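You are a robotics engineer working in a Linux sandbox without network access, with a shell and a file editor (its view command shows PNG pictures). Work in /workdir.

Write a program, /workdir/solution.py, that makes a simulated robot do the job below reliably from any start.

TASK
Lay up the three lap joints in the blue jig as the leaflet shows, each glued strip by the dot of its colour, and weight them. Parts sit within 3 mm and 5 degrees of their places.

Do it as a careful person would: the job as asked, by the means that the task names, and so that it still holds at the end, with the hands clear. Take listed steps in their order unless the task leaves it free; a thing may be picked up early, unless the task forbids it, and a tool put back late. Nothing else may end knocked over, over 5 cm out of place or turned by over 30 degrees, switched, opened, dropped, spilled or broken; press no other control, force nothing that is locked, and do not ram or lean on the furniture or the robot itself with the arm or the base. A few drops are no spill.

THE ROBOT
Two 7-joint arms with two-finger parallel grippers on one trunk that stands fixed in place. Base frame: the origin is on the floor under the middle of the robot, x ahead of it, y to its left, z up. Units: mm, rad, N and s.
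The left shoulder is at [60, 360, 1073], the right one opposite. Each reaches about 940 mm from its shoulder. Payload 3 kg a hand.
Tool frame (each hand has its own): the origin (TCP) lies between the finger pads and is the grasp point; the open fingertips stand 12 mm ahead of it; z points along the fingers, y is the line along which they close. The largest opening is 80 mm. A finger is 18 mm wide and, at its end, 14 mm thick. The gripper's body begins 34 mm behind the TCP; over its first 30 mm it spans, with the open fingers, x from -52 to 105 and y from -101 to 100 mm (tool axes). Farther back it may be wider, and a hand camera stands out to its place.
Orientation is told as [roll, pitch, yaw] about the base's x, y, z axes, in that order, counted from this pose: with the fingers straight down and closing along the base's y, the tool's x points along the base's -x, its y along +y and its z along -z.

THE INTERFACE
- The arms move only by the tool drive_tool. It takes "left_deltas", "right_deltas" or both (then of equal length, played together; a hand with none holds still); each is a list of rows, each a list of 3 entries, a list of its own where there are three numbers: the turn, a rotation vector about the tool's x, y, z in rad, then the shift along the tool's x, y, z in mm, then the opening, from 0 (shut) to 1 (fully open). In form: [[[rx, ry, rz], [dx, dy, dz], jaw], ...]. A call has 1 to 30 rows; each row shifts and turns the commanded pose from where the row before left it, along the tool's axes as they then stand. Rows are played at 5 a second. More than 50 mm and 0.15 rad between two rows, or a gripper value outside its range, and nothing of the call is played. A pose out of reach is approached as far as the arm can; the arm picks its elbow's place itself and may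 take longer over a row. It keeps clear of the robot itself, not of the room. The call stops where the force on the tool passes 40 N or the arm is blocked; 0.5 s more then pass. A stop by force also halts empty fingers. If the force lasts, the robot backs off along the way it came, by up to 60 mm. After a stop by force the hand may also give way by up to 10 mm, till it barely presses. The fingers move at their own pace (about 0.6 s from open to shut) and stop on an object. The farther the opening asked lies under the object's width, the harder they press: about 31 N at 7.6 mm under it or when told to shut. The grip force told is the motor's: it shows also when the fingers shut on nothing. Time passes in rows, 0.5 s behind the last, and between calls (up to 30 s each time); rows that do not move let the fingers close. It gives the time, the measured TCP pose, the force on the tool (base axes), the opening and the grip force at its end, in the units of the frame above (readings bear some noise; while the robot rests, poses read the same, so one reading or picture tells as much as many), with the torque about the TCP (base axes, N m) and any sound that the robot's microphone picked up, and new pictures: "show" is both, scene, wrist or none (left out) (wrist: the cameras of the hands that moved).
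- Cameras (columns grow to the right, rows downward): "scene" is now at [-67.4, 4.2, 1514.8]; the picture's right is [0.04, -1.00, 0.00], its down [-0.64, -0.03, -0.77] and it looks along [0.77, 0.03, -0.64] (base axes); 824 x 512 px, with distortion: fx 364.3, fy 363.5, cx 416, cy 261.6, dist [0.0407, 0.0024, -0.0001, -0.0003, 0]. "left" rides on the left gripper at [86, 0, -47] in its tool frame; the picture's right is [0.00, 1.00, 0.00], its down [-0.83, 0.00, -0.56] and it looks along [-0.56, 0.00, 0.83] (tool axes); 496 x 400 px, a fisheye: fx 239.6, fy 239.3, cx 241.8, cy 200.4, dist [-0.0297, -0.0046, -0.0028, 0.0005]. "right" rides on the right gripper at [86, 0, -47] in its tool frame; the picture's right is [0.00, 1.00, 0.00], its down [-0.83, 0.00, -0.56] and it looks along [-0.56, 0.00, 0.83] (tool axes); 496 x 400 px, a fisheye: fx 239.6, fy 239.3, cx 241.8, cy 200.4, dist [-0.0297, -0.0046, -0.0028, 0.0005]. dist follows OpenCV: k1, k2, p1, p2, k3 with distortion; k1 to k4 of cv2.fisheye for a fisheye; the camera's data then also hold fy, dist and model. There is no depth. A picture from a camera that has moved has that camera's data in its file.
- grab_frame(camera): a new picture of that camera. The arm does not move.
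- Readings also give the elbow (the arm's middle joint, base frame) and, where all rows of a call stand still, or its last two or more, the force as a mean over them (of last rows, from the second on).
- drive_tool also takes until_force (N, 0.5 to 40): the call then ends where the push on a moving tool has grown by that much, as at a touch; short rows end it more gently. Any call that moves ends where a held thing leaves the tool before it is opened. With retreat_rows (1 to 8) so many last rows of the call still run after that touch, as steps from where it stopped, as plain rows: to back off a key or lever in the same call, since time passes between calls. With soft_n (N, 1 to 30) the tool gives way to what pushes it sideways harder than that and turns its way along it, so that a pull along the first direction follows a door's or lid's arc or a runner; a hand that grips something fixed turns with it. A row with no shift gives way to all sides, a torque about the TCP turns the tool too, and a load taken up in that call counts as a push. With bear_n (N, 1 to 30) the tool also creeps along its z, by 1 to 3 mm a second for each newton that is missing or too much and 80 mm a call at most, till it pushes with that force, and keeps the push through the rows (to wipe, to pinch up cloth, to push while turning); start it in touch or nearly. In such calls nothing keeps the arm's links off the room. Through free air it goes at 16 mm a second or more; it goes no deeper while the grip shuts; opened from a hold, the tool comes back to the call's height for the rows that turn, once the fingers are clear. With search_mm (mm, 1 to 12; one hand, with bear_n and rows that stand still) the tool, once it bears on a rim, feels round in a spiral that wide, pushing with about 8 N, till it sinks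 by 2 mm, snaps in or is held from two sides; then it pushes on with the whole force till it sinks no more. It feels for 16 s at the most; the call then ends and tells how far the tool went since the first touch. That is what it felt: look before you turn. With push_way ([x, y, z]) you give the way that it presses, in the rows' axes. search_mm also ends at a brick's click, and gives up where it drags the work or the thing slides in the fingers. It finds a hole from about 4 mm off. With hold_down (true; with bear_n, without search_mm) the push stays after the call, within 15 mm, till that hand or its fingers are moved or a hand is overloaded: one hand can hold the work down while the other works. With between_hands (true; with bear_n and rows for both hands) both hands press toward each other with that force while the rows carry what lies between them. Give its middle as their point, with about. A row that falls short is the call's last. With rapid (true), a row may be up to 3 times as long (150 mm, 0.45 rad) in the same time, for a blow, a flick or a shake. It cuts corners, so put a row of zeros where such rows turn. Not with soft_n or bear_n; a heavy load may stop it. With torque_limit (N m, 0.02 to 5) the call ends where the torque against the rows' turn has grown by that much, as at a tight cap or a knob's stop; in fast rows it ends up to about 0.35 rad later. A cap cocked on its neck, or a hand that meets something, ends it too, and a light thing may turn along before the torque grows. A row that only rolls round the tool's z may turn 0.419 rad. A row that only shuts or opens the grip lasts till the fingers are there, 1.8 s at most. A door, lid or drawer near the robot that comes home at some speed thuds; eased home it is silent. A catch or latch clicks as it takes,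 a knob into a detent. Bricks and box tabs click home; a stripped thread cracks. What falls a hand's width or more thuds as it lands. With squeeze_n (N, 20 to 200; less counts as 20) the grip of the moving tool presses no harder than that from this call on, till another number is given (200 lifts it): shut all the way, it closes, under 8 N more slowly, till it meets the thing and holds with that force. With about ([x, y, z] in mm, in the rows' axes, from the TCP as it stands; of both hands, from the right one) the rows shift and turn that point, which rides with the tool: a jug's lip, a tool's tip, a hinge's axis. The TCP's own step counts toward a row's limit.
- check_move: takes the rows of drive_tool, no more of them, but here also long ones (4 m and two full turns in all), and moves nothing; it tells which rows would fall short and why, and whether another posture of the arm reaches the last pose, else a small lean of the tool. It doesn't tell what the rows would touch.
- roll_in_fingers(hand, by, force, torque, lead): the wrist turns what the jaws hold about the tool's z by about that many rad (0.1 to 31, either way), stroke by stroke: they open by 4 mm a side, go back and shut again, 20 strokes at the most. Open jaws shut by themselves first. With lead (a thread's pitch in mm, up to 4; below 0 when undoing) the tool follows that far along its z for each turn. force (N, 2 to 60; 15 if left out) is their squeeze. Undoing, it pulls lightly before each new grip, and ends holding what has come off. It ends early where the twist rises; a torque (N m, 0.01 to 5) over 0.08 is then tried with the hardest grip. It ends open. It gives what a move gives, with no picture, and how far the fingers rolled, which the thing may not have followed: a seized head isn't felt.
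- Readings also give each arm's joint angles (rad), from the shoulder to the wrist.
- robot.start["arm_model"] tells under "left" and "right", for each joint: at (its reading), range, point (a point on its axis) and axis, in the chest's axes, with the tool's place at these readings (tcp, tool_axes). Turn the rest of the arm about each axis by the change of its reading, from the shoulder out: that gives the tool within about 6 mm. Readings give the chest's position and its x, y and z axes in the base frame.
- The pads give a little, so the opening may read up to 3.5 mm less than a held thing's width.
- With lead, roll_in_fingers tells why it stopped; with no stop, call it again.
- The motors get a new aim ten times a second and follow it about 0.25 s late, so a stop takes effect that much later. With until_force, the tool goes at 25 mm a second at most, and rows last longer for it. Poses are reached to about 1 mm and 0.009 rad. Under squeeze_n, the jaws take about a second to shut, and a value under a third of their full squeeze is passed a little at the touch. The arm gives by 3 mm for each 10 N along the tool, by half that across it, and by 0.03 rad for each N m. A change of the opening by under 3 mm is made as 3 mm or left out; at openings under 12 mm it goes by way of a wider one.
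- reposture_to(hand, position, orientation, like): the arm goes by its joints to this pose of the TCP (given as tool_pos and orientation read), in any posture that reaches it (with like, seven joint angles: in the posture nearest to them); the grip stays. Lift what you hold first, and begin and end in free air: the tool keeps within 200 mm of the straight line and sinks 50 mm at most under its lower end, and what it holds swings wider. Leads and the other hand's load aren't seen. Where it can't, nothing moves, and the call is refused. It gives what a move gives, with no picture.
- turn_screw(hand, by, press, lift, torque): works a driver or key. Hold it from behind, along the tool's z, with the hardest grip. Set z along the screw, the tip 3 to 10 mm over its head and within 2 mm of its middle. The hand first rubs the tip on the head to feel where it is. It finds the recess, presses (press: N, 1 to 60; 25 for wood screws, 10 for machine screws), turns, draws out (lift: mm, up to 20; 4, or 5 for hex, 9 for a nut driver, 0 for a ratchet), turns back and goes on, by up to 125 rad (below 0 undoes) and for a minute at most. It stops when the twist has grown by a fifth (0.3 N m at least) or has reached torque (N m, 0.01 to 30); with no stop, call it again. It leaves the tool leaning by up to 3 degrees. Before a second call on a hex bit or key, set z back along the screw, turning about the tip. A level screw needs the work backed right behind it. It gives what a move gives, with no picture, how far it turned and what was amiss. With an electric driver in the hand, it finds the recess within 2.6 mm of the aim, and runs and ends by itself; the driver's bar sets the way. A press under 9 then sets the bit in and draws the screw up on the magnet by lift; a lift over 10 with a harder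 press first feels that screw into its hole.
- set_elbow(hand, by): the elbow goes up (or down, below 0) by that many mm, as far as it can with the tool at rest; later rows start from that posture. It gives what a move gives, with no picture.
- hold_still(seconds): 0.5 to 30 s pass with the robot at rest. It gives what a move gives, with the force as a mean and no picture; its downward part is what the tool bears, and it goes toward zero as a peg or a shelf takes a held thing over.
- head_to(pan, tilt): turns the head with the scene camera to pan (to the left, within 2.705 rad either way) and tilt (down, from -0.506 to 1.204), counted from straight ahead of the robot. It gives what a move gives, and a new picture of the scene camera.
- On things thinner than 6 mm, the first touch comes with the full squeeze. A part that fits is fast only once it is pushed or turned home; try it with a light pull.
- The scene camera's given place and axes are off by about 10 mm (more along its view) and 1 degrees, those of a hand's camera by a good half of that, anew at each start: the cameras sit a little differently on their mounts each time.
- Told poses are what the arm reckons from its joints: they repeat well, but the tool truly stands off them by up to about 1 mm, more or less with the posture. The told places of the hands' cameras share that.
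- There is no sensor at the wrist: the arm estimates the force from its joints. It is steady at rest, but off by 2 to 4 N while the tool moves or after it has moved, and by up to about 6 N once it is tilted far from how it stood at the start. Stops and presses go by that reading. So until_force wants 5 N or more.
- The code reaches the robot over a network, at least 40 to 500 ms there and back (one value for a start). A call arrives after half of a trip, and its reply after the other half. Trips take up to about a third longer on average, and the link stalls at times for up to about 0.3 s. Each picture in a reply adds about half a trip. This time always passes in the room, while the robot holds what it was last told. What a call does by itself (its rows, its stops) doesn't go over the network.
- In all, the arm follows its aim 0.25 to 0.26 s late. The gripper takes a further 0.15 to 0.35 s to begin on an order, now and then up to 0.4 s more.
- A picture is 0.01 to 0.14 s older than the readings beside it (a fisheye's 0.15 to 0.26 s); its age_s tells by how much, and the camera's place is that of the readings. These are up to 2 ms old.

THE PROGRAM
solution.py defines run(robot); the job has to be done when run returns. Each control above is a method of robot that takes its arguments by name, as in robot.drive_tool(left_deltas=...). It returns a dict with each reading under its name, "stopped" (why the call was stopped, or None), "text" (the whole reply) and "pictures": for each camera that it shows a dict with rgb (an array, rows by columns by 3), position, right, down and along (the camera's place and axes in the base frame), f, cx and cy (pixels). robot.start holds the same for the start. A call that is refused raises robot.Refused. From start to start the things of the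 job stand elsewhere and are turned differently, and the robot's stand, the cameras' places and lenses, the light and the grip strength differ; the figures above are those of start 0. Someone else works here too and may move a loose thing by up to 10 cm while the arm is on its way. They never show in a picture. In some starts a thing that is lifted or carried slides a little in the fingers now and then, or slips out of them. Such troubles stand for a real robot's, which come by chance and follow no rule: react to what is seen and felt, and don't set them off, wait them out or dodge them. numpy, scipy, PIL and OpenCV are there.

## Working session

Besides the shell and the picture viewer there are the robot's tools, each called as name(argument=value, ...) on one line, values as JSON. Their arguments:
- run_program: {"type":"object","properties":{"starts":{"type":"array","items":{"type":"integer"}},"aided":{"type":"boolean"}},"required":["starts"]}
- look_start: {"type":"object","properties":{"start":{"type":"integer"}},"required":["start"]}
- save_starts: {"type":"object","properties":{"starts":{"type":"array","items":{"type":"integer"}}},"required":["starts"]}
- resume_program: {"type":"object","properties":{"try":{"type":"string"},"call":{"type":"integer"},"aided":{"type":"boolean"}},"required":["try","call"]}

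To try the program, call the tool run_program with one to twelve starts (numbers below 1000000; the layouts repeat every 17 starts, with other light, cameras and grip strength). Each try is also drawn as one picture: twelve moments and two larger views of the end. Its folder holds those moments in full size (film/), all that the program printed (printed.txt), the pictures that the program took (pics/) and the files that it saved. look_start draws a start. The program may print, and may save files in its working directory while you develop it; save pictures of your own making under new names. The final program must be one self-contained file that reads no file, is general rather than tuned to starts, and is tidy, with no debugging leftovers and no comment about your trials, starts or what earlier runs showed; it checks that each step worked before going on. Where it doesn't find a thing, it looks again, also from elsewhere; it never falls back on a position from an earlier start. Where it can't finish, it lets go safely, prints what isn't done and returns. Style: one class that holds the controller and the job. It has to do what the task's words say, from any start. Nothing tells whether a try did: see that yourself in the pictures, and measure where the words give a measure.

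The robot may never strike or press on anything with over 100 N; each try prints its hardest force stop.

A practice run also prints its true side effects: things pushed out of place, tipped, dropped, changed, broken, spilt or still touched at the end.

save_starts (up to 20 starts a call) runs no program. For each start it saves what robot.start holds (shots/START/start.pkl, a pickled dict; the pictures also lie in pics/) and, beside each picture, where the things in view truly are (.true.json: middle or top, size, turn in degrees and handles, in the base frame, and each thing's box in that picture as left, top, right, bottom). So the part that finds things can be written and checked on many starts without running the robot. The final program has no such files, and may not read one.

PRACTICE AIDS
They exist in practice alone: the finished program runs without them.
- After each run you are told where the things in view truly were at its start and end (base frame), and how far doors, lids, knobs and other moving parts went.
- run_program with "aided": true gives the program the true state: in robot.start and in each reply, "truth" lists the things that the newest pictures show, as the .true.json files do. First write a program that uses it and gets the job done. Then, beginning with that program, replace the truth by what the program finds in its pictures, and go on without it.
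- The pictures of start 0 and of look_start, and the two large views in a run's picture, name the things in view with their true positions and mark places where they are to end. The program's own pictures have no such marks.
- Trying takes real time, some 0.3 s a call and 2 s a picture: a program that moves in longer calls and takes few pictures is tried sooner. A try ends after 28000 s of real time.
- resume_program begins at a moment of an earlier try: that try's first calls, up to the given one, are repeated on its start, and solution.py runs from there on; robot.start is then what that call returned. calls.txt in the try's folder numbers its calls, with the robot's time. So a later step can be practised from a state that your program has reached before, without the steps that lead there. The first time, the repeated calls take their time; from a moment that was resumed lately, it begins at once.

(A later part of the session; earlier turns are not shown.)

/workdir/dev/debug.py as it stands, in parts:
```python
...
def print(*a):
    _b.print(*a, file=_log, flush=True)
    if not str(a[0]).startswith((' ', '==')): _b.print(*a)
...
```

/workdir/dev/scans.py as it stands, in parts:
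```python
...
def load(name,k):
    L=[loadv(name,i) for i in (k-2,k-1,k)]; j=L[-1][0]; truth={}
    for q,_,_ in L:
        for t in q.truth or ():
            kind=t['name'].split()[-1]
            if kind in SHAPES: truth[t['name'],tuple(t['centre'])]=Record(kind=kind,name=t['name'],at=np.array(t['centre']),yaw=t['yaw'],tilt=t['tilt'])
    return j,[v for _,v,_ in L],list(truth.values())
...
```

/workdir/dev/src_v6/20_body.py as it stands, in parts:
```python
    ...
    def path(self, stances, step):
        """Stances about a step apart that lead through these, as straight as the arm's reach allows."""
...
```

run_program(starts=[135,136,137,138,139,140,141,142,143,144,145,146])

```text
start 135: the program ran to its end; ended at 576 s after 302 calls; force stops 0; side effects: none; picture: runs/029_start135/film.png
truly, at the start (base frame, mm): bonding jig middle [760.0, 0.0, 864.0], turned -90.0 degrees; glued aluminium strip middle [796.0, 226.0, 847.0], turned -87.0 degrees; spacer disc middle [765.0, -215.0, 847.0], turned -87.0 degrees; plain aluminium strip middle [788.0, 346.0, 847.0], turned -87.0 degrees; plunger weight middle [831.0, -211.0, 873.0], turned -87.0 degrees; glued copper strip middle [673.0, 339.0, 847.0], turned -87.0 degrees; spacer disc middle [768.0, -270.0, 847.0], turned -87.0 degrees; plain copper strip middle [738.0, 223.0, 847.0], turned -87.0 degrees; plunger weight middle [834.0, -266.0, 873.0], turned -87.0 degrees; glued laminate strip middle [731.0, 342.0, 847.0], turned -87.0 degrees; spacer disc middle [772.0, -324.0, 847.0], turned -87.0 degrees; plain laminate strip middle [680.0, 219.0, 847.0], turned -87.0 degrees; plunger weight middle [837.0, -320.0, 873.0], turned -87.0 degrees; guide bar middle [708.0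, -273.0, 851.0], turned -87.0 degrees; parts board middle [728.0, 282.0, 838.0], turned -87.0 degrees; parts board middle [764.0, -270.0, 853.0], turned -87.0 degrees
truly, at the end (base frame, mm): bonding jig middle [707.0, 3.0, 864.0], turned -90.0 degrees; glued aluminium strip middle [658.0, 47.0, 855.0], turned -90.0 degrees; plain aluminium strip middle [657.0, -40.0, 858.0], turned -90.0 degrees; plunger weight middle [706.0, 3.0, 892.0], turned -93.0 degrees; glued copper strip middle [708.0, 47.0, 855.0], turned -90.0 degrees; plain copper strip middle [707.0, -40.0, 858.0], turned -90.0 degrees; plunger weight middle [656.0, 2.0, 892.0], turned -93.0 degrees; glued laminate strip middle [758.0, 47.0, 855.0], turned -90.0 degrees; spacer disc middle [757.0, -79.0, 855.0], turned -56.0 degrees; plain laminate strip middle [757.0, -40.0, 858.0], turned -89.0 degrees; plunger weight middle [757.0, 2.0, 892.0], turned -63.0 degrees; guide bar middle [707.0, 3.0, 885.0], turned -180.0 degrees; small dumbbell middle [725.0, -599.0, 875.0], turned -90.0 degrees; small dumbbell middle [725.0, -653.0, 875.0], turned -90.0 degrees
truly, parts that move: second island drawer slides from 0 (shut) to 360 (open) mm: 0 at the start, 0 to 0 on the way, 0 at the end
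The three lap joints are laid up and weighted.

start 136: the program ran to its end; ended at 565 s after 284 calls; force stops 0; side effects: none; picture: runs/029_start136/film.png
truly, at the start (base frame, mm): bonding jig middle [710.0, 50.0, 864.0], turned -90.0 degrees; glued aluminium strip middle [789.0, 281.0, 847.0], turned -88.0 degrees; spacer disc middle [723.0, -200.0, 847.0], turned -98.0 degrees; plain aluminium strip middle [786.0, 401.0, 847.0], turned -88.0 degrees; plunger weight middle [789.0, -209.0, 873.0], turned -98.0 degrees; glued copper strip middle [670.0, 397.0, 847.0], turned -88.0 degrees; spacer disc middle [716.0, -254.0, 847.0], turned -98.0 degrees; plain copper strip middle [731.0, 279.0, 847.0], turned -88.0 degrees; plunger weight middle [781.0, -263.0, 873.0], turned -98.0 degrees; glued laminate strip middle [728.0, 399.0, 847.0], turned -88.0 degrees; spacer disc middle [708.0, -309.0, 847.0], turned -98.0 degrees; plain laminate strip middle [673.0, 277.0, 847.0], turned -88.0 degrees; plunger weight middle [773.0, -318.0, 873.0], turned -98.0 degrees; guide bar middle [656.0, -246.0, 851.0], turned -98.0 degrees; parts board middle [712.0, -254.0, 853.0], turned -98.0 degrees; parts board middle [723.0, 339.0, 838.0], turned -88.0 degrees
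truly, at the end (base frame, mm): bonding jig middle [710.0, 50.0, 864.0], turned -90.0 degrees; glued aluminium strip middle [660.0, 94.0, 855.0], turned -90.0 degrees; plain aluminium strip middle [660.0, 7.0, 858.0], turned -90.0 degrees; plunger weight middle [659.0, 49.0, 892.0], turned -109.0 degrees; glued copper strip middle [710.0, 94.0, 855.0], turned -90.0 degrees; plain copper strip middle [710.0, 7.0, 858.0], turned -91.0 degrees; plunger weight middle [709.0, 49.0, 892.0], turned -110.0 degrees; glued laminate strip middle [760.0, 94.0, 855.0], turned -90.0 degrees; spacer disc middle [760.0, -32.0, 855.0], turned -48.0 degrees; plain laminate strip middle [760.0, 6.0, 858.0], turned -90.0 degrees; plunger weight middle [760.0, 50.0, 892.0], turned -98.0 degrees; guide bar middle [710.0, 50.0, 885.0], turned -180.0 degrees; small dumbbell middle [675.0, -549.0, 875.0], turned -90.0 degrees; small dumbbell middle [675.0, -603.0, 875.0], turned -90.0 degrees; small dumbbell middle [675.0, -657.0, 875.0], turned -90.0 degrees; ageing tube middle [754.0, -549.0, 888.0], turned -90.0 degrees
truly, parts that move: second island drawer slides from 0 (shut) to 360 (open) mm: 0 at the start, 0 to 0 on the way, 0 at the end
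The three lap joints are laid up and weighted.

start 137: the program ran to its end; ended at 774 s after 365 calls; force stops 0; side effects: none; picture: runs/029_start137/film.png
truly, at the start (base frame, mm): bonding jig middle [710.0, 0.0, 864.0], turned -90.0 degrees; glued aluminium strip middle [771.0, 260.0, 847.0], turned -82.0 degrees; spacer disc middle [737.0, -214.0, 847.0], turned -91.0 degrees; plain aluminium strip middle [754.0, 379.0, 847.0], turned -82.0 degrees; plunger weight middle [803.0, -215.0, 873.0], turned -91.0 degrees; glued copper strip middle [640.0, 363.0, 847.0], turned -82.0 degrees; spacer disc middle [736.0, -269.0, 847.0], turned -91.0 degrees; plain copper strip middle [714.0, 252.0, 847.0], turned -82.0 degrees; plunger weight middle [802.0, -270.0, 873.0], turned -91.0 degrees; glued laminate strip middle [697.0, 371.0, 847.0], turned -82.0 degrees; spacer disc middle [735.0, -324.0, 847.0], turned -91.0 degrees; plain laminate strip middle [656.0, 244.0, 847.0], turned -82.0 degrees; plunger weight middle [801.0, -325.0, 873.0], turned -91.0 degrees; guide bar middle [676.0, -268.0, 851.0], turned -91.0 degrees; parts board middle [699.0, 311.0, 838.0], turned -82.0 degrees; parts board middle [732.0, -269.0, 853.0], turned -91.0 degrees
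truly, at the end (base frame, mm): bonding jig middle [710.0, 0.0, 864.0], turned -90.0 degrees; glued aluminium strip middle [660.0, 44.0, 855.0], turned -90.0 degrees; plain aluminium strip middle [660.0, -43.0, 858.0], turned -90.0 degrees; plunger weight middle [760.0, -1.0, 892.0], turned -73.0 degrees; glued copper strip middle [711.0, 44.0, 855.0], turned -90.0 degrees; plain copper strip middle [710.0, -43.0, 858.0], turned -90.0 degrees; plunger weight middle [709.0, -1.0, 892.0], turned -103.0 degrees; glued laminate strip middle [760.0, 43.0, 855.0], turned -90.0 degrees; spacer disc middle [760.0, -82.0, 855.0], turned -49.0 degrees; plain laminate strip middle [760.0, -43.0, 858.0], turned -90.0 degrees; plunger weight middle [659.0, 0.0, 892.0], turned -166.0 degrees; guide bar middle [710.0, 0.0, 885.0], turned -180.0 degrees; small dumbbell middle [675.0, -599.0, 875.0], turned -90.0 degrees; small dumbbell middle [675.0, -653.0, 875.0], turned -90.0 degrees; small dumbbell middle [675.0, -707.0, 875.0], turned -90.0 degrees; ageing tube middle [754.0, -599.0, 888.0], turned -90.0 degrees
truly, parts that move: second island drawer slides from 0 (shut) to 360 (open) mm: 0 at the start, 0 to 0 on the way, 0 at the end
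The three lap joints are laid up and weighted.

start 138: the program ran to its end; ended at 561 s after 298 calls; force stops 0; side effects: none; picture: runs/029_start138/film.png
truly, at the start (base frame, mm): bonding jig middle [704.0, -164.0, 864.0], turned -172.0 degrees; glued aluminium strip middle [763.0, 86.0, 847.0], turned -92.0 degrees; spacer disc middle [699.0, -373.0, 847.0], turned -83.0 degrees; plain aluminium strip middle [766.0, 206.0, 847.0], turned -92.0 degrees; plunger weight middle [765.0, -364.0, 873.0], turned -83.0 degrees; glued copper strip middle [651.0, 209.0, 847.0], turned -92.0 degrees; spacer disc middle [706.0, -427.0, 847.0], turned -83.0 degrees; plain copper strip middle [705.0, 88.0, 847.0], turned -92.0 degrees; plunger weight middle [772.0, -419.0, 873.0], turned -83.0 degrees; glued laminate strip middle [709.0, 207.0, 847.0], turned -92.0 degrees; spacer disc middle [713.0, -482.0, 847.0], turned -83.0 degrees; plain laminate strip middle [647.0, 89.0, 847.0], turned -92.0 degrees; plunger weight middle [779.0, -474.0, 873.0], turned -83.0 degrees; guide bar middle [647.0, -435.0, 851.0], turned -83.0 degrees; parts board middle [701.0, 148.0, 838.0], turned -92.0 degrees; small dumbbell middle [675.0, -749.0, 875.0], turned -90.0 degrees
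truly, at the end (base frame, mm): bonding jig middle [704.0, -164.0, 864.0], turned -173.0 degrees; glued aluminium strip middle [741.0, -109.0, 855.0], turned -172.0 degrees; spacer disc middle [623.0, -174.0, 855.0], turned -38.0 degrees; plain aluminium strip middle [654.0, -120.0, 858.0], turned -172.0 degrees; plunger weight middle [711.0, -215.0, 892.0], turned -75.0 degrees; glued copper strip middle [747.0, -159.0, 855.0], turned -173.0 degrees; plain copper strip middle [660.0, -170.0, 858.0], turned -173.0 degrees; plunger weight middle [705.0, -165.0, 892.0], turned -69.0 degrees; glued laminate strip middle [754.0, -207.0, 855.0], turned -173.0 degrees; spacer disc middle [629.0, -224.0, 855.0], turned -118.0 degrees; plain laminate strip middle [667.0, -219.0, 858.0], turned -173.0 degrees; plunger weight middle [698.0, -116.0, 892.0], turned -51.0 degrees; guide bar middle [704.0, -165.0, 885.0], turned 98.0 degrees; parts board middle [702.0, -428.0, 853.0], turned -83.0 degrees; small dumbbell middle [675.0, -749.0, 875.0], turned -90.0 degrees
truly, parts that move: second island drawer slides from 0 (shut) to 360 (open) mm: 0 at the start, 0 to 0 on the way, 0 at the end
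The three lap joints are laid up and weighted.

start 139: the program ran to its end; ended at 597 s after 289 calls; force stops 0; side effects: none; picture: runs/029_start139/film.png
truly, at the start (base frame, mm): bonding jig middle [710.0, -150.0, 864.0], turned -90.0 degrees; glued aluminium strip middle [764.0, 78.0, 847.0], turned -94.0 degrees; spacer disc middle [739.0, -409.0, 847.0], turned -102.0 degrees; plain aluminium strip middle [772.0, 198.0, 847.0], turned -94.0 degrees; plunger weight middle [804.0, -423.0, 873.0], turned -102.0 degrees; glued copper strip middle [656.0, 205.0, 847.0], turned -94.0 degrees; spacer disc middle [727.0, -463.0, 847.0], turned -102.0 degrees; plain copper strip middle [706.0, 82.0, 847.0], turned -94.0 degrees; plunger weight middle [792.0, -477.0, 873.0], turned -102.0 degrees; glued laminate strip middle [714.0, 202.0, 847.0], turned -94.0 degrees; spacer disc middle [716.0, -517.0, 847.0], turned -102.0 degrees; plain laminate strip middle [648.0, 86.0, 847.0], turned -94.0 degrees; plunger weight middle [780.0, -531.0, 873.0], turned -102.0 degrees; guide bar middle [669.0, -450.0, 851.0], turned -102.0 degrees; parts board middle [704.0, 142.0, 838.0], turned -94.0 degrees; parts board middle [724.0, -462.0, 853.0], turned -102.0 degrees
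truly, at the end (base frame, mm): bonding jig middle [710.0, -150.0, 864.0], turned -90.0 degrees; glued aluminium strip middle [660.0, -106.0, 855.0], turned -90.0 degrees; plain aluminium strip middle [660.0, -193.0, 858.0], turned -90.0 degrees; plunger weight middle [709.0, -151.0, 892.0], turned -103.0 degrees; glued copper strip middle [710.0, -106.0, 855.0], turned -90.0 degrees; plain copper strip middle [710.0, -194.0, 858.0], turned -90.0 degrees; plunger weight middle [659.0, -151.0, 892.0], turned -97.0 degrees; glued laminate strip middle [760.0, -106.0, 855.0], turned -90.0 degrees; plain laminate strip middle [760.0, -194.0, 858.0], turned -90.0 degrees; plunger weight middle [759.0, -151.0, 892.0], turned -72.0 degrees; guide bar middle [710.0, -151.0, 885.0], turned -180.0 degrees; parts board middle [724.0, -462.0, 853.0], turned -102.0 degrees; small dumbbell middle [675.0, -749.0, 875.0], turned -90.0 degrees
truly, parts that move: second island drawer slides from 0 (shut) to 360 (open) mm: 0 at the start, 0 to 0 on the way, 0 at the end
The three lap joints are laid up and weighted.

start 140: the program ran to its end; ended at 572 s after 310 calls; force stops 0; side effects: none; picture: runs/029_start140/film.png
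truly, at the start (base frame, mm): bonding jig middle [760.0, -100.0, 864.0], turned -90.0 degrees; glued aluminium strip middle [786.0, 119.0, 847.0], turned -88.0 degrees; spacer disc middle [765.0, -310.0, 847.0], turned -90.0 degrees; plain aluminium strip middle [782.0, 239.0, 847.0], turned -88.0 degrees; plunger weight middle [831.0, -310.0, 873.0], turned -90.0 degrees; glued copper strip middle [667.0, 235.0, 847.0], turned -88.0 degrees; spacer disc middle [764.0, -365.0, 847.0], turned -90.0 degrees; plain copper strip middle [728.0, 117.0, 847.0], turned -88.0 degrees; plunger weight middle [830.0, -365.0, 873.0], turned -90.0 degrees; glued laminate strip middle [724.0, 237.0, 847.0], turned -88.0 degrees; spacer disc middle [764.0, -420.0, 847.0], turned -90.0 degrees; plain laminate strip middle [670.0, 115.0, 847.0], turned -88.0 degrees; plunger weight middle [830.0, -420.0, 873.0], turned -90.0 degrees; guide bar middle [704.0, -365.0, 851.0], turned -90.0 degrees; parts board middle [720.0, 177.0, 838.0], turned -88.0 degrees; parts board middle [760.0, -365.0, 853.0], turned -90.0 degrees
truly, at the end (base frame, mm): bonding jig middle [760.0, -100.0, 864.0], turned -90.0 degrees; glued aluminium strip middle [710.0, -56.0, 855.0], turned -90.0 degrees; plain aluminium strip middle [710.0, -143.0, 858.0], turned -90.0 degrees; plunger weight middle [759.0, -100.0, 892.0], turned -97.0 degrees; glued copper strip middle [760.0, -57.0, 855.0], turned -90.0 degrees; plain copper strip middle [760.0, -144.0, 858.0], turned -90.0 degrees; plunger weight middle [808.0, -100.0, 892.0], turned -90.0 degrees; glued laminate strip middle [809.0, -56.0, 855.0], turned -90.0 degrees; spacer disc middle [810.0, -182.0, 855.0], turned -49.0 degrees; plain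 laminate strip middle [810.0, -144.0, 858.0], turned -90.0 degrees; plunger weight middle [709.0, -100.0, 892.0], turned -91.0 degrees; guide bar middle [759.0, -100.0, 885.0], turned -180.0 degrees; small dumbbell middle [725.0, -699.0, 875.0], turned -90.0 degrees
truly, parts that move: second island drawer slides from 0 (shut) to 360 (open) mm: 0 at the start, 0 to 0 on the way, 0 at the end
The three lap joints are laid up and weighted.

start 141: the program ran to its end; ended at 612 s after 332 calls; force stops 0; side effects: none; picture: runs/029_start141/film.png
truly, at the start (base frame, mm): bonding jig middle [760.0, 50.0, 864.0], turned -90.0 degrees; glued aluminium strip middle [803.0, 268.0, 847.0], turned -87.0 degrees; spacer disc middle [763.0, -143.0, 847.0], turned -91.0 degrees; plain aluminium strip middle [796.0, 388.0, 847.0], turned -87.0 degrees; plunger weight middle [829.0, -145.0, 873.0], turned -91.0 degrees; glued copper strip middle [680.0, 381.0, 847.0], turned -87.0 degrees; spacer disc middle [762.0, -198.0, 847.0], turned -91.0 degrees; plain copper strip middle [745.0, 265.0, 847.0], turned -87.0 degrees; plunger weight middle [828.0, -200.0, 873.0], turned -91.0 degrees; glued laminate strip middle [738.0, 385.0, 847.0], turned -87.0 degrees; spacer disc middle [761.0, -253.0, 847.0], turned -91.0 degrees; plain laminate strip middle [687.0, 261.0, 847.0], turned -87.0 degrees; plunger weight middle [826.0, -255.0, 873.0], turned -91.0 degrees; guide bar middle [702.0, -197.0, 851.0], turned -91.0 degrees; parts board middle [758.0, -198.0, 853.0], turned -91.0 degrees; parts board middle [736.0, 324.0, 838.0], turned -87.0 degrees
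truly, at the end (base frame, mm): bonding jig middle [760.0, 50.0, 864.0], turned -90.0 degrees; glued aluminium strip middle [710.0, 94.0, 855.0], turned -90.0 degrees; plain aluminium strip middle [710.0, 7.0, 858.0], turned -90.0 degrees; plunger weight middle [710.0, 50.0, 892.0], turned -61.0 degrees; glued copper strip middle [760.0, 94.0, 855.0], turned -90.0 degrees; plain copper strip middle [760.0, 7.0, 858.0], turned -90.0 degrees; plunger weight middle [760.0, 51.0, 892.0], turned -99.0 degrees; glued laminate strip middle [810.0, 93.0, 855.0], turned -90.0 degrees; plain laminate strip middle [810.0, 7.0, 858.0], turned -90.0 degrees; plunger weight middle [810.0, 51.0, 892.0], turned -109.0 degrees; guide bar middle [760.0, 50.0, 885.0], turned -180.0 degrees; small dumbbell middle [725.0, -549.0, 875.0], turned -90.0 degrees; small dumbbell middle [725.0, -603.0, 875.0], turned -90.0 degrees; small dumbbell middle [725.0, -657.0, 875.0], turned -90.0 degrees
truly, parts that move: second island drawer slides from 0 (shut) to 360 (open) mm: 0 at the start, 0 to 0 on the way, 0 at the end
The three lap joints are laid up and weighted.

start 142: the program ran to its end; ended at 592 s after 301 calls; force stops 0; side effects: none; picture: runs/029_start142/film.png
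truly, at the start (base frame, mm): bonding jig middle [710.0, -50.0, 864.0], turned -90.0 degrees; glued aluminium strip middle [743.0, 158.0, 847.0], turned -106.0 degrees; spacer disc middle [684.0, -306.0, 847.0], turned -89.0 degrees; plain aluminium strip middle [775.0, 273.0, 847.0], turned -106.0 degrees; plunger weight middle [750.0, -306.0, 873.0], turned -89.0 degrees; glued copper strip middle [664.0, 305.0, 847.0], turned -106.0 degrees; spacer disc middle [684.0, -361.0, 847.0], turned -89.0 degrees; plain copper strip middle [687.0, 174.0, 847.0], turned -106.0 degrees; plunger weight middle [750.0, -361.0, 873.0], turned -89.0 degrees; glued laminate strip middle [720.0, 289.0, 847.0], turned -106.0 degrees; spacer disc middle [685.0, -416.0, 847.0], turned -89.0 degrees; plain laminate strip middle [631.0, 189.0, 847.0], turned -106.0 degrees; plunger weight middle [751.0, -416.0, 873.0], turned -89.0 degrees; guide bar middle [624.0, -362.0, 851.0], turned -89.0 degrees; parts board middle [697.0, 233.0, 838.0], turned -106.0 degrees; parts board middle [680.0, -361.0, 853.0], turned -89.0 degrees
truly, at the end (base frame, mm): bonding jig middle [654.0, -72.0, 864.0], turned -90.0 degrees; glued aluminium strip middle [604.0, -28.0, 855.0], turned -90.0 degrees; plain aluminium strip middle [604.0, -116.0, 858.0], turned -90.0 degrees; plunger weight middle [653.0, -73.0, 892.0], turned -94.0 degrees; glued copper strip middle [654.0, -28.0, 855.0], turned -90.0 degrees; plain copper strip middle [655.0, -116.0, 858.0], turned -90.0 degrees; plunger weight middle [604.0, -74.0, 892.0], turned -89.0 degrees; glued laminate strip middle [704.0, -28.0, 855.0], turned -89.0 degrees; spacer disc middle [705.0, -153.0, 855.0], turned -41.0 degrees; plain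 laminate strip middle [705.0, -116.0, 858.0], turned -89.0 degrees; plunger weight middle [704.0, -73.0, 892.0], turned -65.0 degrees; guide bar middle [654.0, -73.0, 885.0], turned -180.0 degrees; small dumbbell middle [675.0, -649.0, 875.0], turned -90.0 degrees; parts board middle [680.0, -361.0, 853.0], turned -89.0 degrees; small dumbbell middle [675.0, -703.0, 875.0], turned -90.0 degrees; ageing tube middle [754.0, -649.0, 888.0], turned -90.0 degrees
truly, parts that move: second island drawer slides from 0 (shut) to 360 (open) mm: 0 at the start, 0 to 0 on the way, 0 at the end
The three lap joints are laid up and weighted.

start 143: the program ran to its end; ended at 607 s after 306 calls; force stops 0; side effects: none; picture: runs/029_start143/film.png
truly, at the start (base frame, mm): bonding jig middle [710.0, 0.0, 864.0], turned -90.0 degrees; glued aluminium strip middle [767.0, 233.0, 847.0], turned -98.0 degrees; spacer disc middle [691.0, -235.0, 847.0], turned -95.0 degrees; plain aluminium strip middle [783.0, 351.0, 847.0], turned -98.0 degrees; plunger weight middle [757.0, -241.0, 873.0], turned -95.0 degrees; glued copper strip middle [668.0, 367.0, 847.0], turned -98.0 degrees; spacer disc middle [686.0, -290.0, 847.0], turned -95.0 degrees; plain copper strip middle [709.0, 241.0, 847.0], turned -98.0 degrees; plunger weight middle [752.0, -295.0, 873.0], turned -95.0 degrees; glued laminate strip middle [725.0, 359.0, 847.0], turned -98.0 degrees; spacer disc middle [682.0, -345.0, 847.0], turned -95.0 degrees; plain laminate strip middle [652.0, 248.0, 847.0], turned -98.0 degrees; plunger weight middle [747.0, -350.0, 873.0], turned -95.0 degrees; guide bar middle [626.0, -285.0, 851.0], turned -95.0 degrees; parts board middle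 [682.0, -290.0, 853.0], turned -95.0 degrees; parts board middle [711.0, 301.0, 838.0], turned -98.0 degrees
truly, at the end (base frame, mm): bonding jig middle [710.0, 0.0, 864.0], turned -90.0 degrees; glued aluminium strip middle [660.0, 44.0, 855.0], turned -90.0 degrees; plain aluminium strip middle [660.0, -43.0, 858.0], turned -90.0 degrees; plunger weight middle [659.0, -1.0, 892.0], turned -107.0 degrees; glued copper strip middle [710.0, 44.0, 855.0], turned -90.0 degrees; plain copper strip middle [710.0, -44.0, 858.0], turned -90.0 degrees; plunger weight middle [760.0, 0.0, 892.0], turned -71.0 degrees; glued laminate strip middle [760.0, 43.0, 855.0], turned -90.0 degrees; plain laminate strip middle [760.0, -44.0, 858.0], turned -90.0 degrees; plunger weight middle [709.0, -1.0, 892.0], turned -95.0 degrees; guide bar middle [709.0, 0.0, 885.0], turned -180.0 degrees; small dumbbell middle [675.0, -599.0, 875.0], turned -90.0 degrees; small dumbbell middle [675.0, -653.0, 875.0], turned -90.0 degrees; small dumbbell middle [675.0, -707.0, 875.0], turned -90.0 degrees; ageing tube middle [754.0, -599.0, 888.0], turned -90.0 degrees; parts board middle [682.0, -290.0, 853.0], turned -95.0 degrees
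truly, parts that move: second island drawer slides from 0 (shut) to 360 (open) mm: 0 at the start, 0 to 0 on the way, 0 at the end
The three lap joints are laid up and weighted.

start 144: the program ran to its end; ended at 535 s after 289 calls; force stops 0; side effects: none; picture: runs/029_start144/film.png
truly, at the start (base frame, mm): bonding jig middle [710.0, -50.0, 864.0], turned -90.0 degrees; glued aluminium strip middle [752.0, 201.0, 847.0], turned -90.0 degrees; spacer disc middle [690.0, -296.0, 847.0], turned -83.0 degrees; plain aluminium strip middle [752.0, 321.0, 847.0], turned -90.0 degrees; plunger weight middle [755.0, -288.0, 873.0], turned -83.0 degrees; glued copper strip middle [636.0, 321.0, 847.0], turned -90.0 degrees; spacer disc middle [697.0, -351.0, 847.0], turned -83.0 degrees; plain copper strip middle [694.0, 201.0, 847.0], turned -90.0 degrees; plunger weight middle [762.0, -343.0, 873.0], turned -83.0 degrees; glued laminate strip middle [694.0, 321.0, 847.0], turned -90.0 degrees; spacer disc middle [703.0, -406.0, 847.0], turned -83.0 degrees; plain laminate strip middle [636.0, 201.0, 847.0], turned -90.0 degrees; plunger weight middle [769.0, -397.0, 873.0], turned -83.0 degrees; guide bar middle [637.0, -358.0, 851.0], turned -83.0 degrees; parts board middle [688.0, 261.0, 838.0], turned -90.0 degrees; parts board middle [693.0, -351.0, 853.0], turned -83.0 degrees
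truly, at the end (base frame, mm): bonding jig middle [710.0, -50.0, 864.0], turned -90.0 degrees; glued aluminium strip middle [661.0, -6.0, 855.0], turned -90.0 degrees; plain aluminium strip middle [660.0, -94.0, 858.0], turned -90.0 degrees; plunger weight middle [709.0, -51.0, 892.0], turned -89.0 degrees; glued copper strip middle [710.0, -6.0, 855.0], turned -90.0 degrees; plain copper strip middle [710.0, -93.0, 858.0], turned -90.0 degrees; plunger weight middle [660.0, -51.0, 892.0], turned -89.0 degrees; glued laminate strip middle [760.0, -7.0, 855.0], turned -90.0 degrees; spacer disc middle [760.0, -132.0, 855.0], turned -42.0 degrees; plain laminate strip middle [760.0, -94.0, 858.0], turned -90.0 degrees; plunger weight middle [759.0, -51.0, 892.0], turned -65.0 degrees; guide bar middle [710.0, -51.0, 885.0], turned 0.0 degrees; small dumbbell middle [675.0, -649.0, 875.0], turned -90.0 degrees; small dumbbell middle [675.0, -703.0, 875.0], turned -90.0 degrees; parts board middle [693.0, -352.0, 853.0], turned -83.0 degrees; ageing tube middle [754.0, -649.0, 888.0], turned -90.0 degrees
truly, parts that move: second island drawer slides from 0 (shut) to 360 (open) mm: 0 at the start, 0 to 0 on the way, 0 at the end
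The three lap joints are laid up and weighted.

start 145: the program ran to its end; ended at 780 s after 378 calls; force stops 0; side effects: none; picture: runs/029_start145/film.png
truly, at the start (base frame, mm): bonding jig middle [710.0, -100.0, 864.0], turned -90.0 degrees; glued aluminium strip middle [779.0, 161.0, 847.0], turned -83.0 degrees; spacer disc middle [740.0, -342.0, 847.0], turned -93.0 degrees; plain aluminium strip middle [763.0, 280.0, 847.0], turned -83.0 degrees; plunger weight middle [806.0, -346.0, 873.0], turned -93.0 degrees; glued copper strip middle [648.0, 265.0, 847.0], turned -83.0 degrees; spacer disc middle [737.0, -397.0, 847.0], turned -93.0 degrees; plain copper strip middle [721.0, 153.0, 847.0], turned -83.0 degrees; plunger weight middle [803.0, -401.0, 873.0], turned -93.0 degrees; glued laminate strip middle [705.0, 272.0, 847.0], turned -83.0 degrees; spacer disc middle [734.0, -452.0, 847.0], turned -93.0 degrees; plain laminate strip middle [663.0, 146.0, 847.0], turned -83.0 degrees; plunger weight middle [800.0, -456.0, 873.0], turned -93.0 degrees; guide bar middle [677.0, -394.0, 851.0], turned -93.0 degrees; parts board middle [707.0, 212.0, 838.0], turned -83.0 degrees; small dumbbell middle [675.0, -699.0, 875.0], turned -90.0 degrees
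truly, at the end (base frame, mm): bonding jig middle [710.0, -100.0, 864.0], turned -90.0 degrees; glued aluminium strip middle [660.0, -56.0, 855.0], turned -90.0 degrees; plain aluminium strip middle [660.0, -143.0, 858.0], turned -90.0 degrees; plunger weight middle [659.0, -100.0, 892.0], turned -100.0 degrees; glued copper strip middle [710.0, -56.0, 855.0], turned -90.0 degrees; plain copper strip middle [710.0, -144.0, 858.0], turned -90.0 degrees; plunger weight middle [709.0, -101.0, 892.0], turned -95.0 degrees; glued laminate strip middle [760.0, -56.0, 855.0], turned -90.0 degrees; spacer disc middle [760.0, -182.0, 855.0], turned -50.0 degrees; plain laminate strip middle [760.0, -144.0, 858.0], turned -90.0 degrees; plunger weight middle [759.0, -101.0, 892.0], turned -64.0 degrees; guide bar middle [709.0, -100.0, 885.0], turned 180.0 degrees; small dumbbell middle [675.0, -699.0, 875.0], turned -90.0 degrees; parts board middle [733.0, -397.0, 853.0], turned -93.0 degrees
truly, parts that move: second island drawer slides from 0 (shut) to 360 (open) mm: 0 at the start, 0 to 0 on the way, 0 at the end
The three lap joints are laid up and weighted.

start 146: the program ran to its end; ended at 583 s after 284 calls; force stops 0; side effects: none; picture: runs/029_start146/film.png
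truly, at the start (base frame, mm): bonding jig middle [760.0, 50.0, 864.0], turned -90.0 degrees; glued aluminium strip middle [820.0, 298.0, 847.0], turned -94.0 degrees; spacer disc middle [746.0, -182.0, 847.0], turned -69.0 degrees; plain aluminium strip middle [828.0, 417.0, 847.0], turned -94.0 degrees; plunger weight middle [808.0, -158.0, 873.0], turned -69.0 degrees; glued copper strip middle [713.0, 426.0, 847.0], turned -94.0 degrees; spacer disc middle [766.0, -233.0, 847.0], turned -69.0 degrees; plain copper strip middle [762.0, 302.0, 847.0], turned -94.0 degrees; plunger weight middle [827.0, -210.0, 873.0], turned -69.0 degrees; glued laminate strip middle [771.0, 422.0, 847.0], turned -94.0 degrees; spacer disc middle [785.0, -285.0, 847.0], turned -69.0 degrees; plain laminate strip middle [704.0, 306.0, 847.0], turned -94.0 degrees; plunger weight middle [847.0, -261.0, 873.0], turned -69.0 degrees; guide bar middle [710.0, -255.0, 851.0], turned -69.0 degrees; parts board middle [762.0, -235.0, 853.0], turned -69.0 degrees; parts board middle [760.0, 362.0, 838.0], turned -94.0 degrees
truly, at the end (base frame, mm): bonding jig middle [760.0, 50.0, 864.0], turned -90.0 degrees; glued aluminium strip middle [710.0, 94.0, 855.0], turned -90.0 degrees; plain aluminium strip middle [710.0, 7.0, 858.0], turned -90.0 degrees; plunger weight middle [810.0, 49.0, 892.0], turned -128.0 degrees; glued copper strip middle [760.0, 94.0, 855.0], turned -90.0 degrees; plain copper strip middle [760.0, 7.0, 858.0], turned -90.0 degrees; plunger weight middle [709.0, 49.0, 892.0], turned -82.0 degrees; glued laminate strip middle [811.0, 94.0, 855.0], turned -90.0 degrees; plain laminate strip middle [810.0, 6.0, 858.0], turned -90.0 degrees; plunger weight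 middle [760.0, 49.0, 892.0], turned -81.0 degrees; guide bar middle [760.0, 50.0, 885.0], turned 0.0 degrees; small dumbbell middle [725.0, -549.0, 875.0], turned -90.0 degrees; small dumbbell middle [725.0, -603.0, 875.0], turned -90.0 degrees; small dumbbell middle [725.0, -657.0, 875.0], turned -90.0 degrees
truly, parts that move: second island drawer slides from 0 (shut) to 360 (open) mm: 0 at the start, 0 to 0 on the way, 0 at the end
The three lap joints are laid up and weighted.
```

```bash
cd /workdir; ls runs/029_start137 runs/029_start137/pics | head -30; head -5 runs/029_start137/calls.txt | cut -c1-300; for s in 135 136 137 138 139 140 141 142 143 144 145 146; do echo $s $(grep -ci "left the\|slip\|thud\|lost" runs/029_start$s/calls.txt); done; cut -c1-60 runs/029_start137/calls.txt | sed 's/[0-9.]\+//g' | sort | uniq -c | sort -rn | head
```

```text
runs/029_start137:
calls.txt
film
film.png
pics
printed.txt
solution.py

runs/029_start137/pics:
000_left.json
000_left.png
000_right.json
000_right.png
000_scene.json
000_scene.png
003_scene.json
003_scene.png
005_right.json
005_right.png
008_right.json
008_right.png
011_right.json
011_right.png
014_right.json
014_right.png
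016_right.json
016_right.png
019_right.json
019_right.png
023_left.json
1 2.2 s drive_tool
2 4.4 s drive_tool
3 5.5 s head_to
4 9.5 s drive_tool
5 10.3 s drive_tool
135 0
136 0
137 0
138 0
139 0
140 0
141 0
142 0
143 0
144 0
145 0
146 0
    364   s drive_tool
      1   s head_to
```

View /workdir/runs/029_start137/film.png

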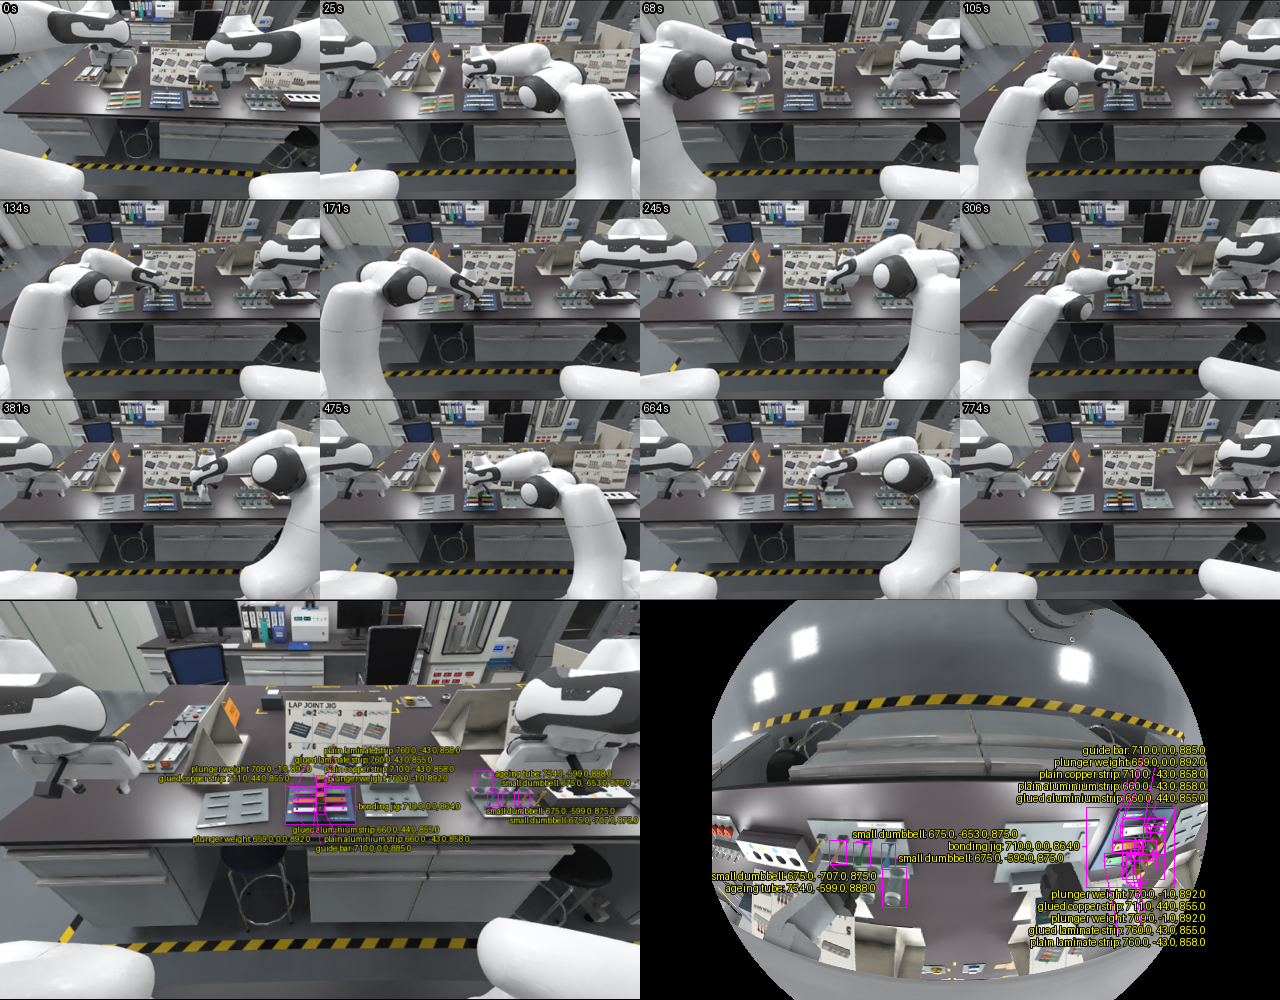

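View /workdir/runs/029_start145/film.png

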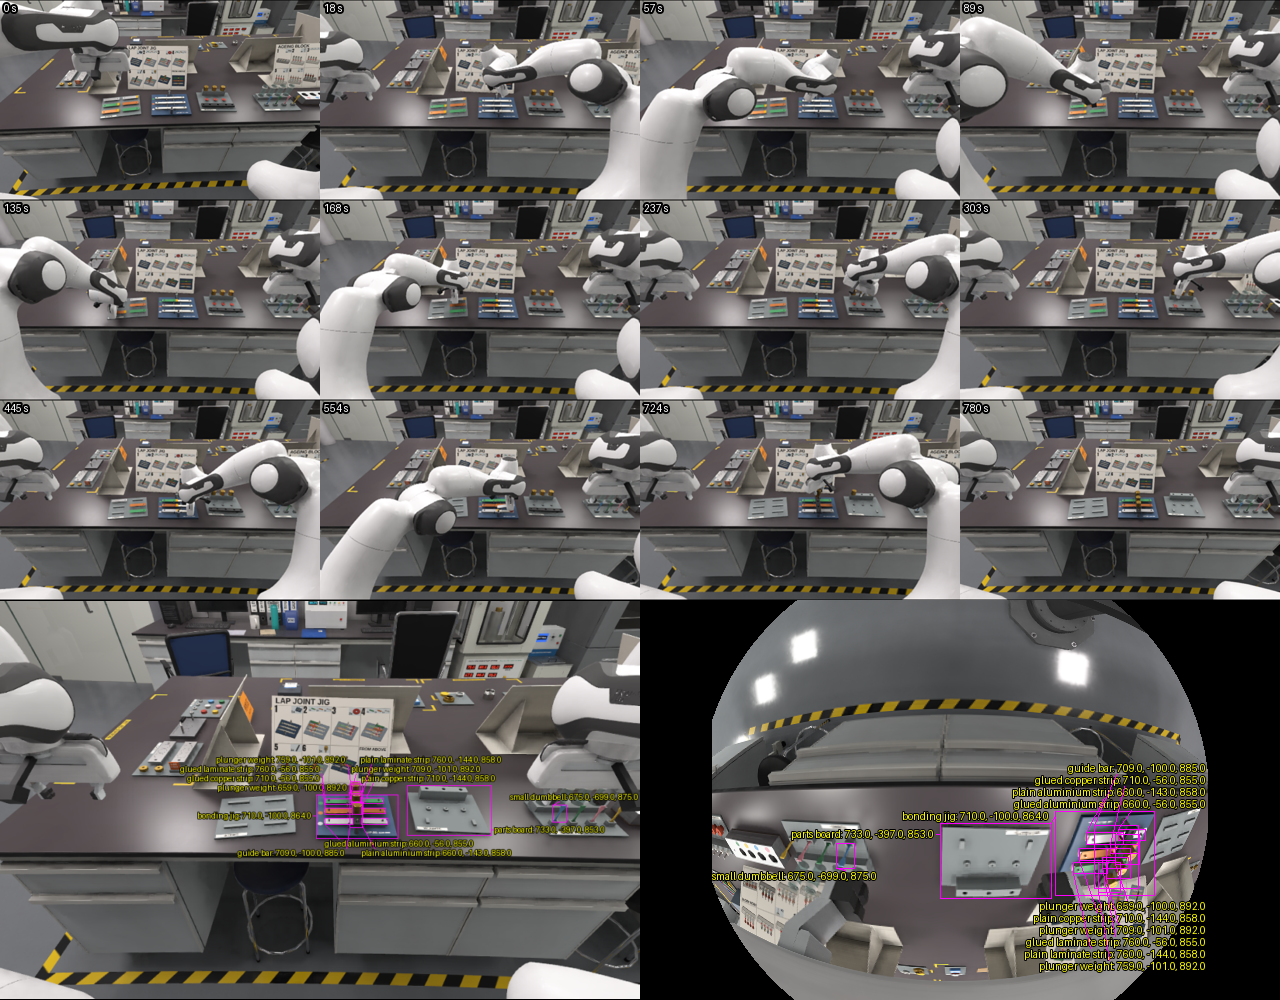

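```bash
cd /workdir; cat runs/029_start137/pics/005_right.json | head -c 600; echo; cat > dev/looks.py <<'E'
import sys,json,glob,os
run=sys.argv[1]
T={int(l.split()[0]):float(l.split()[1]) for l in open(f'/workdir/runs/{run}/calls.txt') if l.split()[0].isdigit()}
out=[]
for f in sorted(glob.glob(f'/workdir/runs/{run}/pics/*_[lr]*.json')):
    k=int(os.path.basename(f).split('_')[0]); d=json.load(open(f)); p=d['position']
    out.append('%d%s(%d:%d,%d,%d)'%(k,os.path.basename(f).split('_')[1][0],T.get(k,0),*p))
print(' '.join(out))
E
python dev/looks.py 029_start137; echo; python dev/looks.py 029_start145
```

```text
{"position": [632.8, -44.2, 1046.6], "right": [-0.4852, 0.8744, 0.0031], "down": [0.7251, 0.4005, 0.5602], "along": [0.4887, 0.2741, -0.8283], "f": 239.6, "cx": 241.8, "cy": 200.4, "fy": 239.3, "dist": [-0.0297, -0.0046, -0.0028, 0.0005], "model": "fisheye", "age_s": 0.212}
0l(0:437,244,1216) 0r(0:397,-228,1178) 5r(10:632,-44,1046) 8r(20:740,-64,1035) 11r(26:551,-95,970) 14r(31:631,70,1022) 16r(43:610,-290,1056) 19r(53:533,-345,1000) 23l(63:618,50,1047) 26l(68:739,56,1036) 29l(85:541,88,971) 32l(94:634,-77,1023) 35l(97:608,289,1056) 37l(100:530,234,1000) 41l(107:682,469,978) 44l(112:682,468,921) 52l(124:759,142,941) 54l(127:760,143,924) 56l(129:760,142,921) 59l(136:760,142,907) 62l(138:760,142,945) 65l(143:624,462,975) 67l(146:624,460,922) 75l(158:709,143,940) 77l(162:710,142,927) 79l(164:709,142,922) 82l(169:709,142,907) 85l(174:710,142,946) 87l(177:755,358,976) 90l(187:756,359,921) 97l(197:660,143,940) 99l(202:660,142,927) 101l(204:659,143,923) 103l(208:659,143,907) 107l(217:659,143,945) 113r(225:672,-381,974) 115r(230:672,-381,922) 122r(240:749,-166,932) 125r(246:751,-168,922) 127r(249:751,-167,908) 130r(254:751,-167,946) 133r(258:674,-156,976) 135r(260:674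,-157,922) 142r(275:702,-166,932) 144r(280:701,-167,923) 146r(285:701,-167,908) 149r(288:701,-167,947) 152r(295:644,-278,962) 154r(298:642,-279,907) 160r(305:661,-174,917) 163r(311:660,-176,908) 165r(316:660,-176,893) 168r(320:660,-177,931) 174l(329:642,338,961) 176l(331:643,338,907) 183l(342:760,52,934) 185l(346:760,51,912) 187l(349:760,51,909) 189l(351:760,51,896) 193l(360:760,51,935) 195l(362:702,323,977) 197l(365:703,322,921) 204l(380:710,29,940) 206l(384:709,27,926) 208l(386:709,28,922) 210l(389:709,28,910) 213l(395:709,28,948) 216l(399:741,451,976) 218l(404:744,448,921) 224l(413:659,29,941) 226l(415:660,27,928) 229l(419:660,28,922) 231l(423:660,27,910) 234l(428:659,29,948) 240r(440:677,-354,976) 242r(442:673,-354,924) 248r(453:624,1,969) 250r(457:625,0,962) 252r(461:625,0,956) 255r(465:625,0,936) 258r(472:625,0,974) 261r(477:752,-288,979) 263r(480:750,-287,955) 270r(492:733,-86,1004) 272r(496:732,-85,992) 274r(499:733,-84,989) 276r(502:732,-85,955) 279r(535:733,-85,990) 281r(539:752,-340,994) 284r(543:752,-340,962) 290r(552:647,-59,1010) 292r(555:647,-58,997) 294r(563:647,-58,994) 296r(566:647,-58,961) 300r(595:646,-59,997) 302r(602:744,-391,993) 304r(606:745,-389,962) 312r(621:647,-203,1055) 314r(624:570,-257,999) 317r(658:697,-283,1007) 321r(669:725,-225,995) 323r(672:725,-228,920) 329r(679:725,-227,930) 337r(699:619,-186,1055) 339r(702:542,-241,998) 341r(725:667,-267,1005) 345r(737:741,-164,1043) 347r(740:742,-163,970) 355r(754:604,-146,1054) 357r(756:527,-201,999) 360r(763:653,-226,1006) 364r(769:809,-147,1003) 366r(0:809,-152,928) 372r(0:811,-152,930) 381r(0:617,-187,1054) 383r(0:541,-243,999) 386r(0:667,-268,1006) 389r(0:725,-184,1046) 391r(0:726,-184,971) 399r(0:593,-74,952) 401r(0:594,-73,939) 403r(0:593,-73,938) 405r(0:595,-73,935) 407r(0:594,-74,900) 410r(0:593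,-74,938)

0l(0:412,186,1219) 0r(0:247,-679,1138) 6r(16:585,-137,1047) 9r(23:739,-162,1036) 13r(33:537,-172,971) 16r(46:646,-17,1023) 18r(51:610,-390,1057) 21r(61:532,-445,1000) 25l(70:593,-18,1048) 28l(74:700,-19,1037) 31l(94:552,12,971) 34l(99:582,-142,1023) 37l(104:608,189,1056) 40l(111:530,134,1000) 44l(117:686,393,961) 47l(122:688,393,907) 55l(135:757,66,927) 57l(141:760,66,912) 59l(144:759,66,908) 62l(147:759,66,893) 65l(153:759,66,931) 68l(158:632,362,976) 70l(162:633,362,922) 78l(175:707,42,940) 80l(177:709,41,928) 82l(181:709,42,923) 85l(185:709,42,907) 88l(194:709,42,947) 90l(199:763,259,975) 93l(204:763,257,922) 100l(217:657,42,943) 102l(219:658,41,928) 105l(222:658,41,923) 107l(226:659,41,908) 110l(231:659,42,947) 117r(246:665,-503,975) 119r(252:665,-502,923) 126r(263:750,-266,932) 128r(268:750,-268,921) 130r(272:750,-266,921) 132r(274:749,-268,920) 135r(278:750,-267,906) 138r(284:750,-267,944) 141r(288:677,-285,977) 143r(292:676,-286,921) 150r(314:700,-265,934) 152r(316:700,-267,924) 154r(319:700,-265,909) 157r(325:700,-267,947) 160r(329:645,-407,964) 162r(347:644,-407,907) 171r(362:614,-343,1055) 173r(365:537,-397,1000) 175r(381:664,-423,1006) 179r(390:635,-354,975) 181r(393:635,-354,920) 190r(423:620,-345,1055) 192r(427:543,-401,999) 194r(429:669,-427,1006) 198r(438:640,-373,983) 200r(440:640,-373,928) 205r(449:620,-374,1054) 207r(451:544,-428,999) 210r(459:670,-454,1007) 214r(464:641,-365,983) 216r(470:641,-364,929) 221r(476:621,-371,1054) 223r(480:544,-427,999) 225r(484:670,-453,1007) 229r(494:644,-372,990) 231r(496:644,-373,936) 237r(507:643,-258,952) 239r(509:644,-259,943) 242r(514:644,-258,929) 245r(519:643,-258,967) 248r(526:677,45,976) 250r(531:675,47,921) 257r(547:760,-243,939) 259r(550:760,-244,926) 261r(552:760,-244,922) 263r(559:760,-243,910) 266r(564:761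,-244,948) 268r(567:735,41,961) 270r(571:733,41,909) 277r(590:708,-255,925) 279r(594:708,-256,914) 281r(598:707,-256,911) 283r(601:707,-255,898) 286r(609:707,-256,937) 292l(617:749,354,968) 294l(619:752,354,915) 300l(635:658,-67,933) 303l(639:656,-67,946) 313l(655:548,249,1055) 315l(660:471,194,1000) 317l(665:596,329,1007) 321l(671:635,339,969) 323l(674:636,338,914) 329l(687:658,-67,934) 331l(689:659,-68,920) 333l(691:658,-68,915) 335l(699:659,-68,903) 339l(706:659,-68,940) 344r(713:672,-480,974) 346r(717:671,-480,923) 352r(728:623,-101,966) 354r(735:624,-100,961) 357r(739:623,-99,962) 359r(743:624,-100,961) 361r(746:625,-100,943) 364r(751:624,-100,981) 367r(758:730,-507,983) 369r(761:731,-507,960) 376r(774:724,-178,1007) 378r(779:725,-178,998) 380r(0:725,-177,994) 382r(0:725,-177,960) 385r(0:725,-178,1000) 387r(0:739,-460,994) 389r(0:741,-459,962) 395r(0:645,-157,1010) 398r(0:647,-157,997) 400r(0:646,-157,995) 402r(0:646,-157,960) 405r(0:645,-158,998) 407r(0:746,-410,995) 409r(0:748,-410,961) 415r(0:595,-157,1011) 417r(0:595,-157,998) 420r(0:596,-156,995) 422r(0:595,-156,961) 425r(0:595,-157,998)
```

```bash
cd /workdir; cat > dev/pm.py <<'E'
import sys,glob,cv2,numpy as np
run,out=sys.argv[1],sys.argv[2]; ims=[]
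for k in sys.argv[3:]:
    f=[x for x in glob.glob(f'/workdir/runs/{run}/pics/{int(k):03d}_*.png')][0]
    im=cv2.resize(cv2.imread(f),(372,300),interpolation=cv2.INTER_AREA); cv2.putText(im,k,(6,22),0,.7,(0,255,255),2); ims.append(im)
while len(ims)%4: ims.append(np.zeros_like(ims[0]))
cv2.imwrite(out,np.vstack([np.hstack(ims[i:i+4]) for i in range(0,len(ims),4)]))
E
python dev/pm.py 029_start137 dev/a.png 304 317 321 323 329 341 345 347 360 364 366 372 386 389 391 399; python dev/pm.py 029_start145 dev/b.png 162 175 179 181 194 198 200 210 216 229 231 237 300 303 317 321
```

```text
(no output)
```

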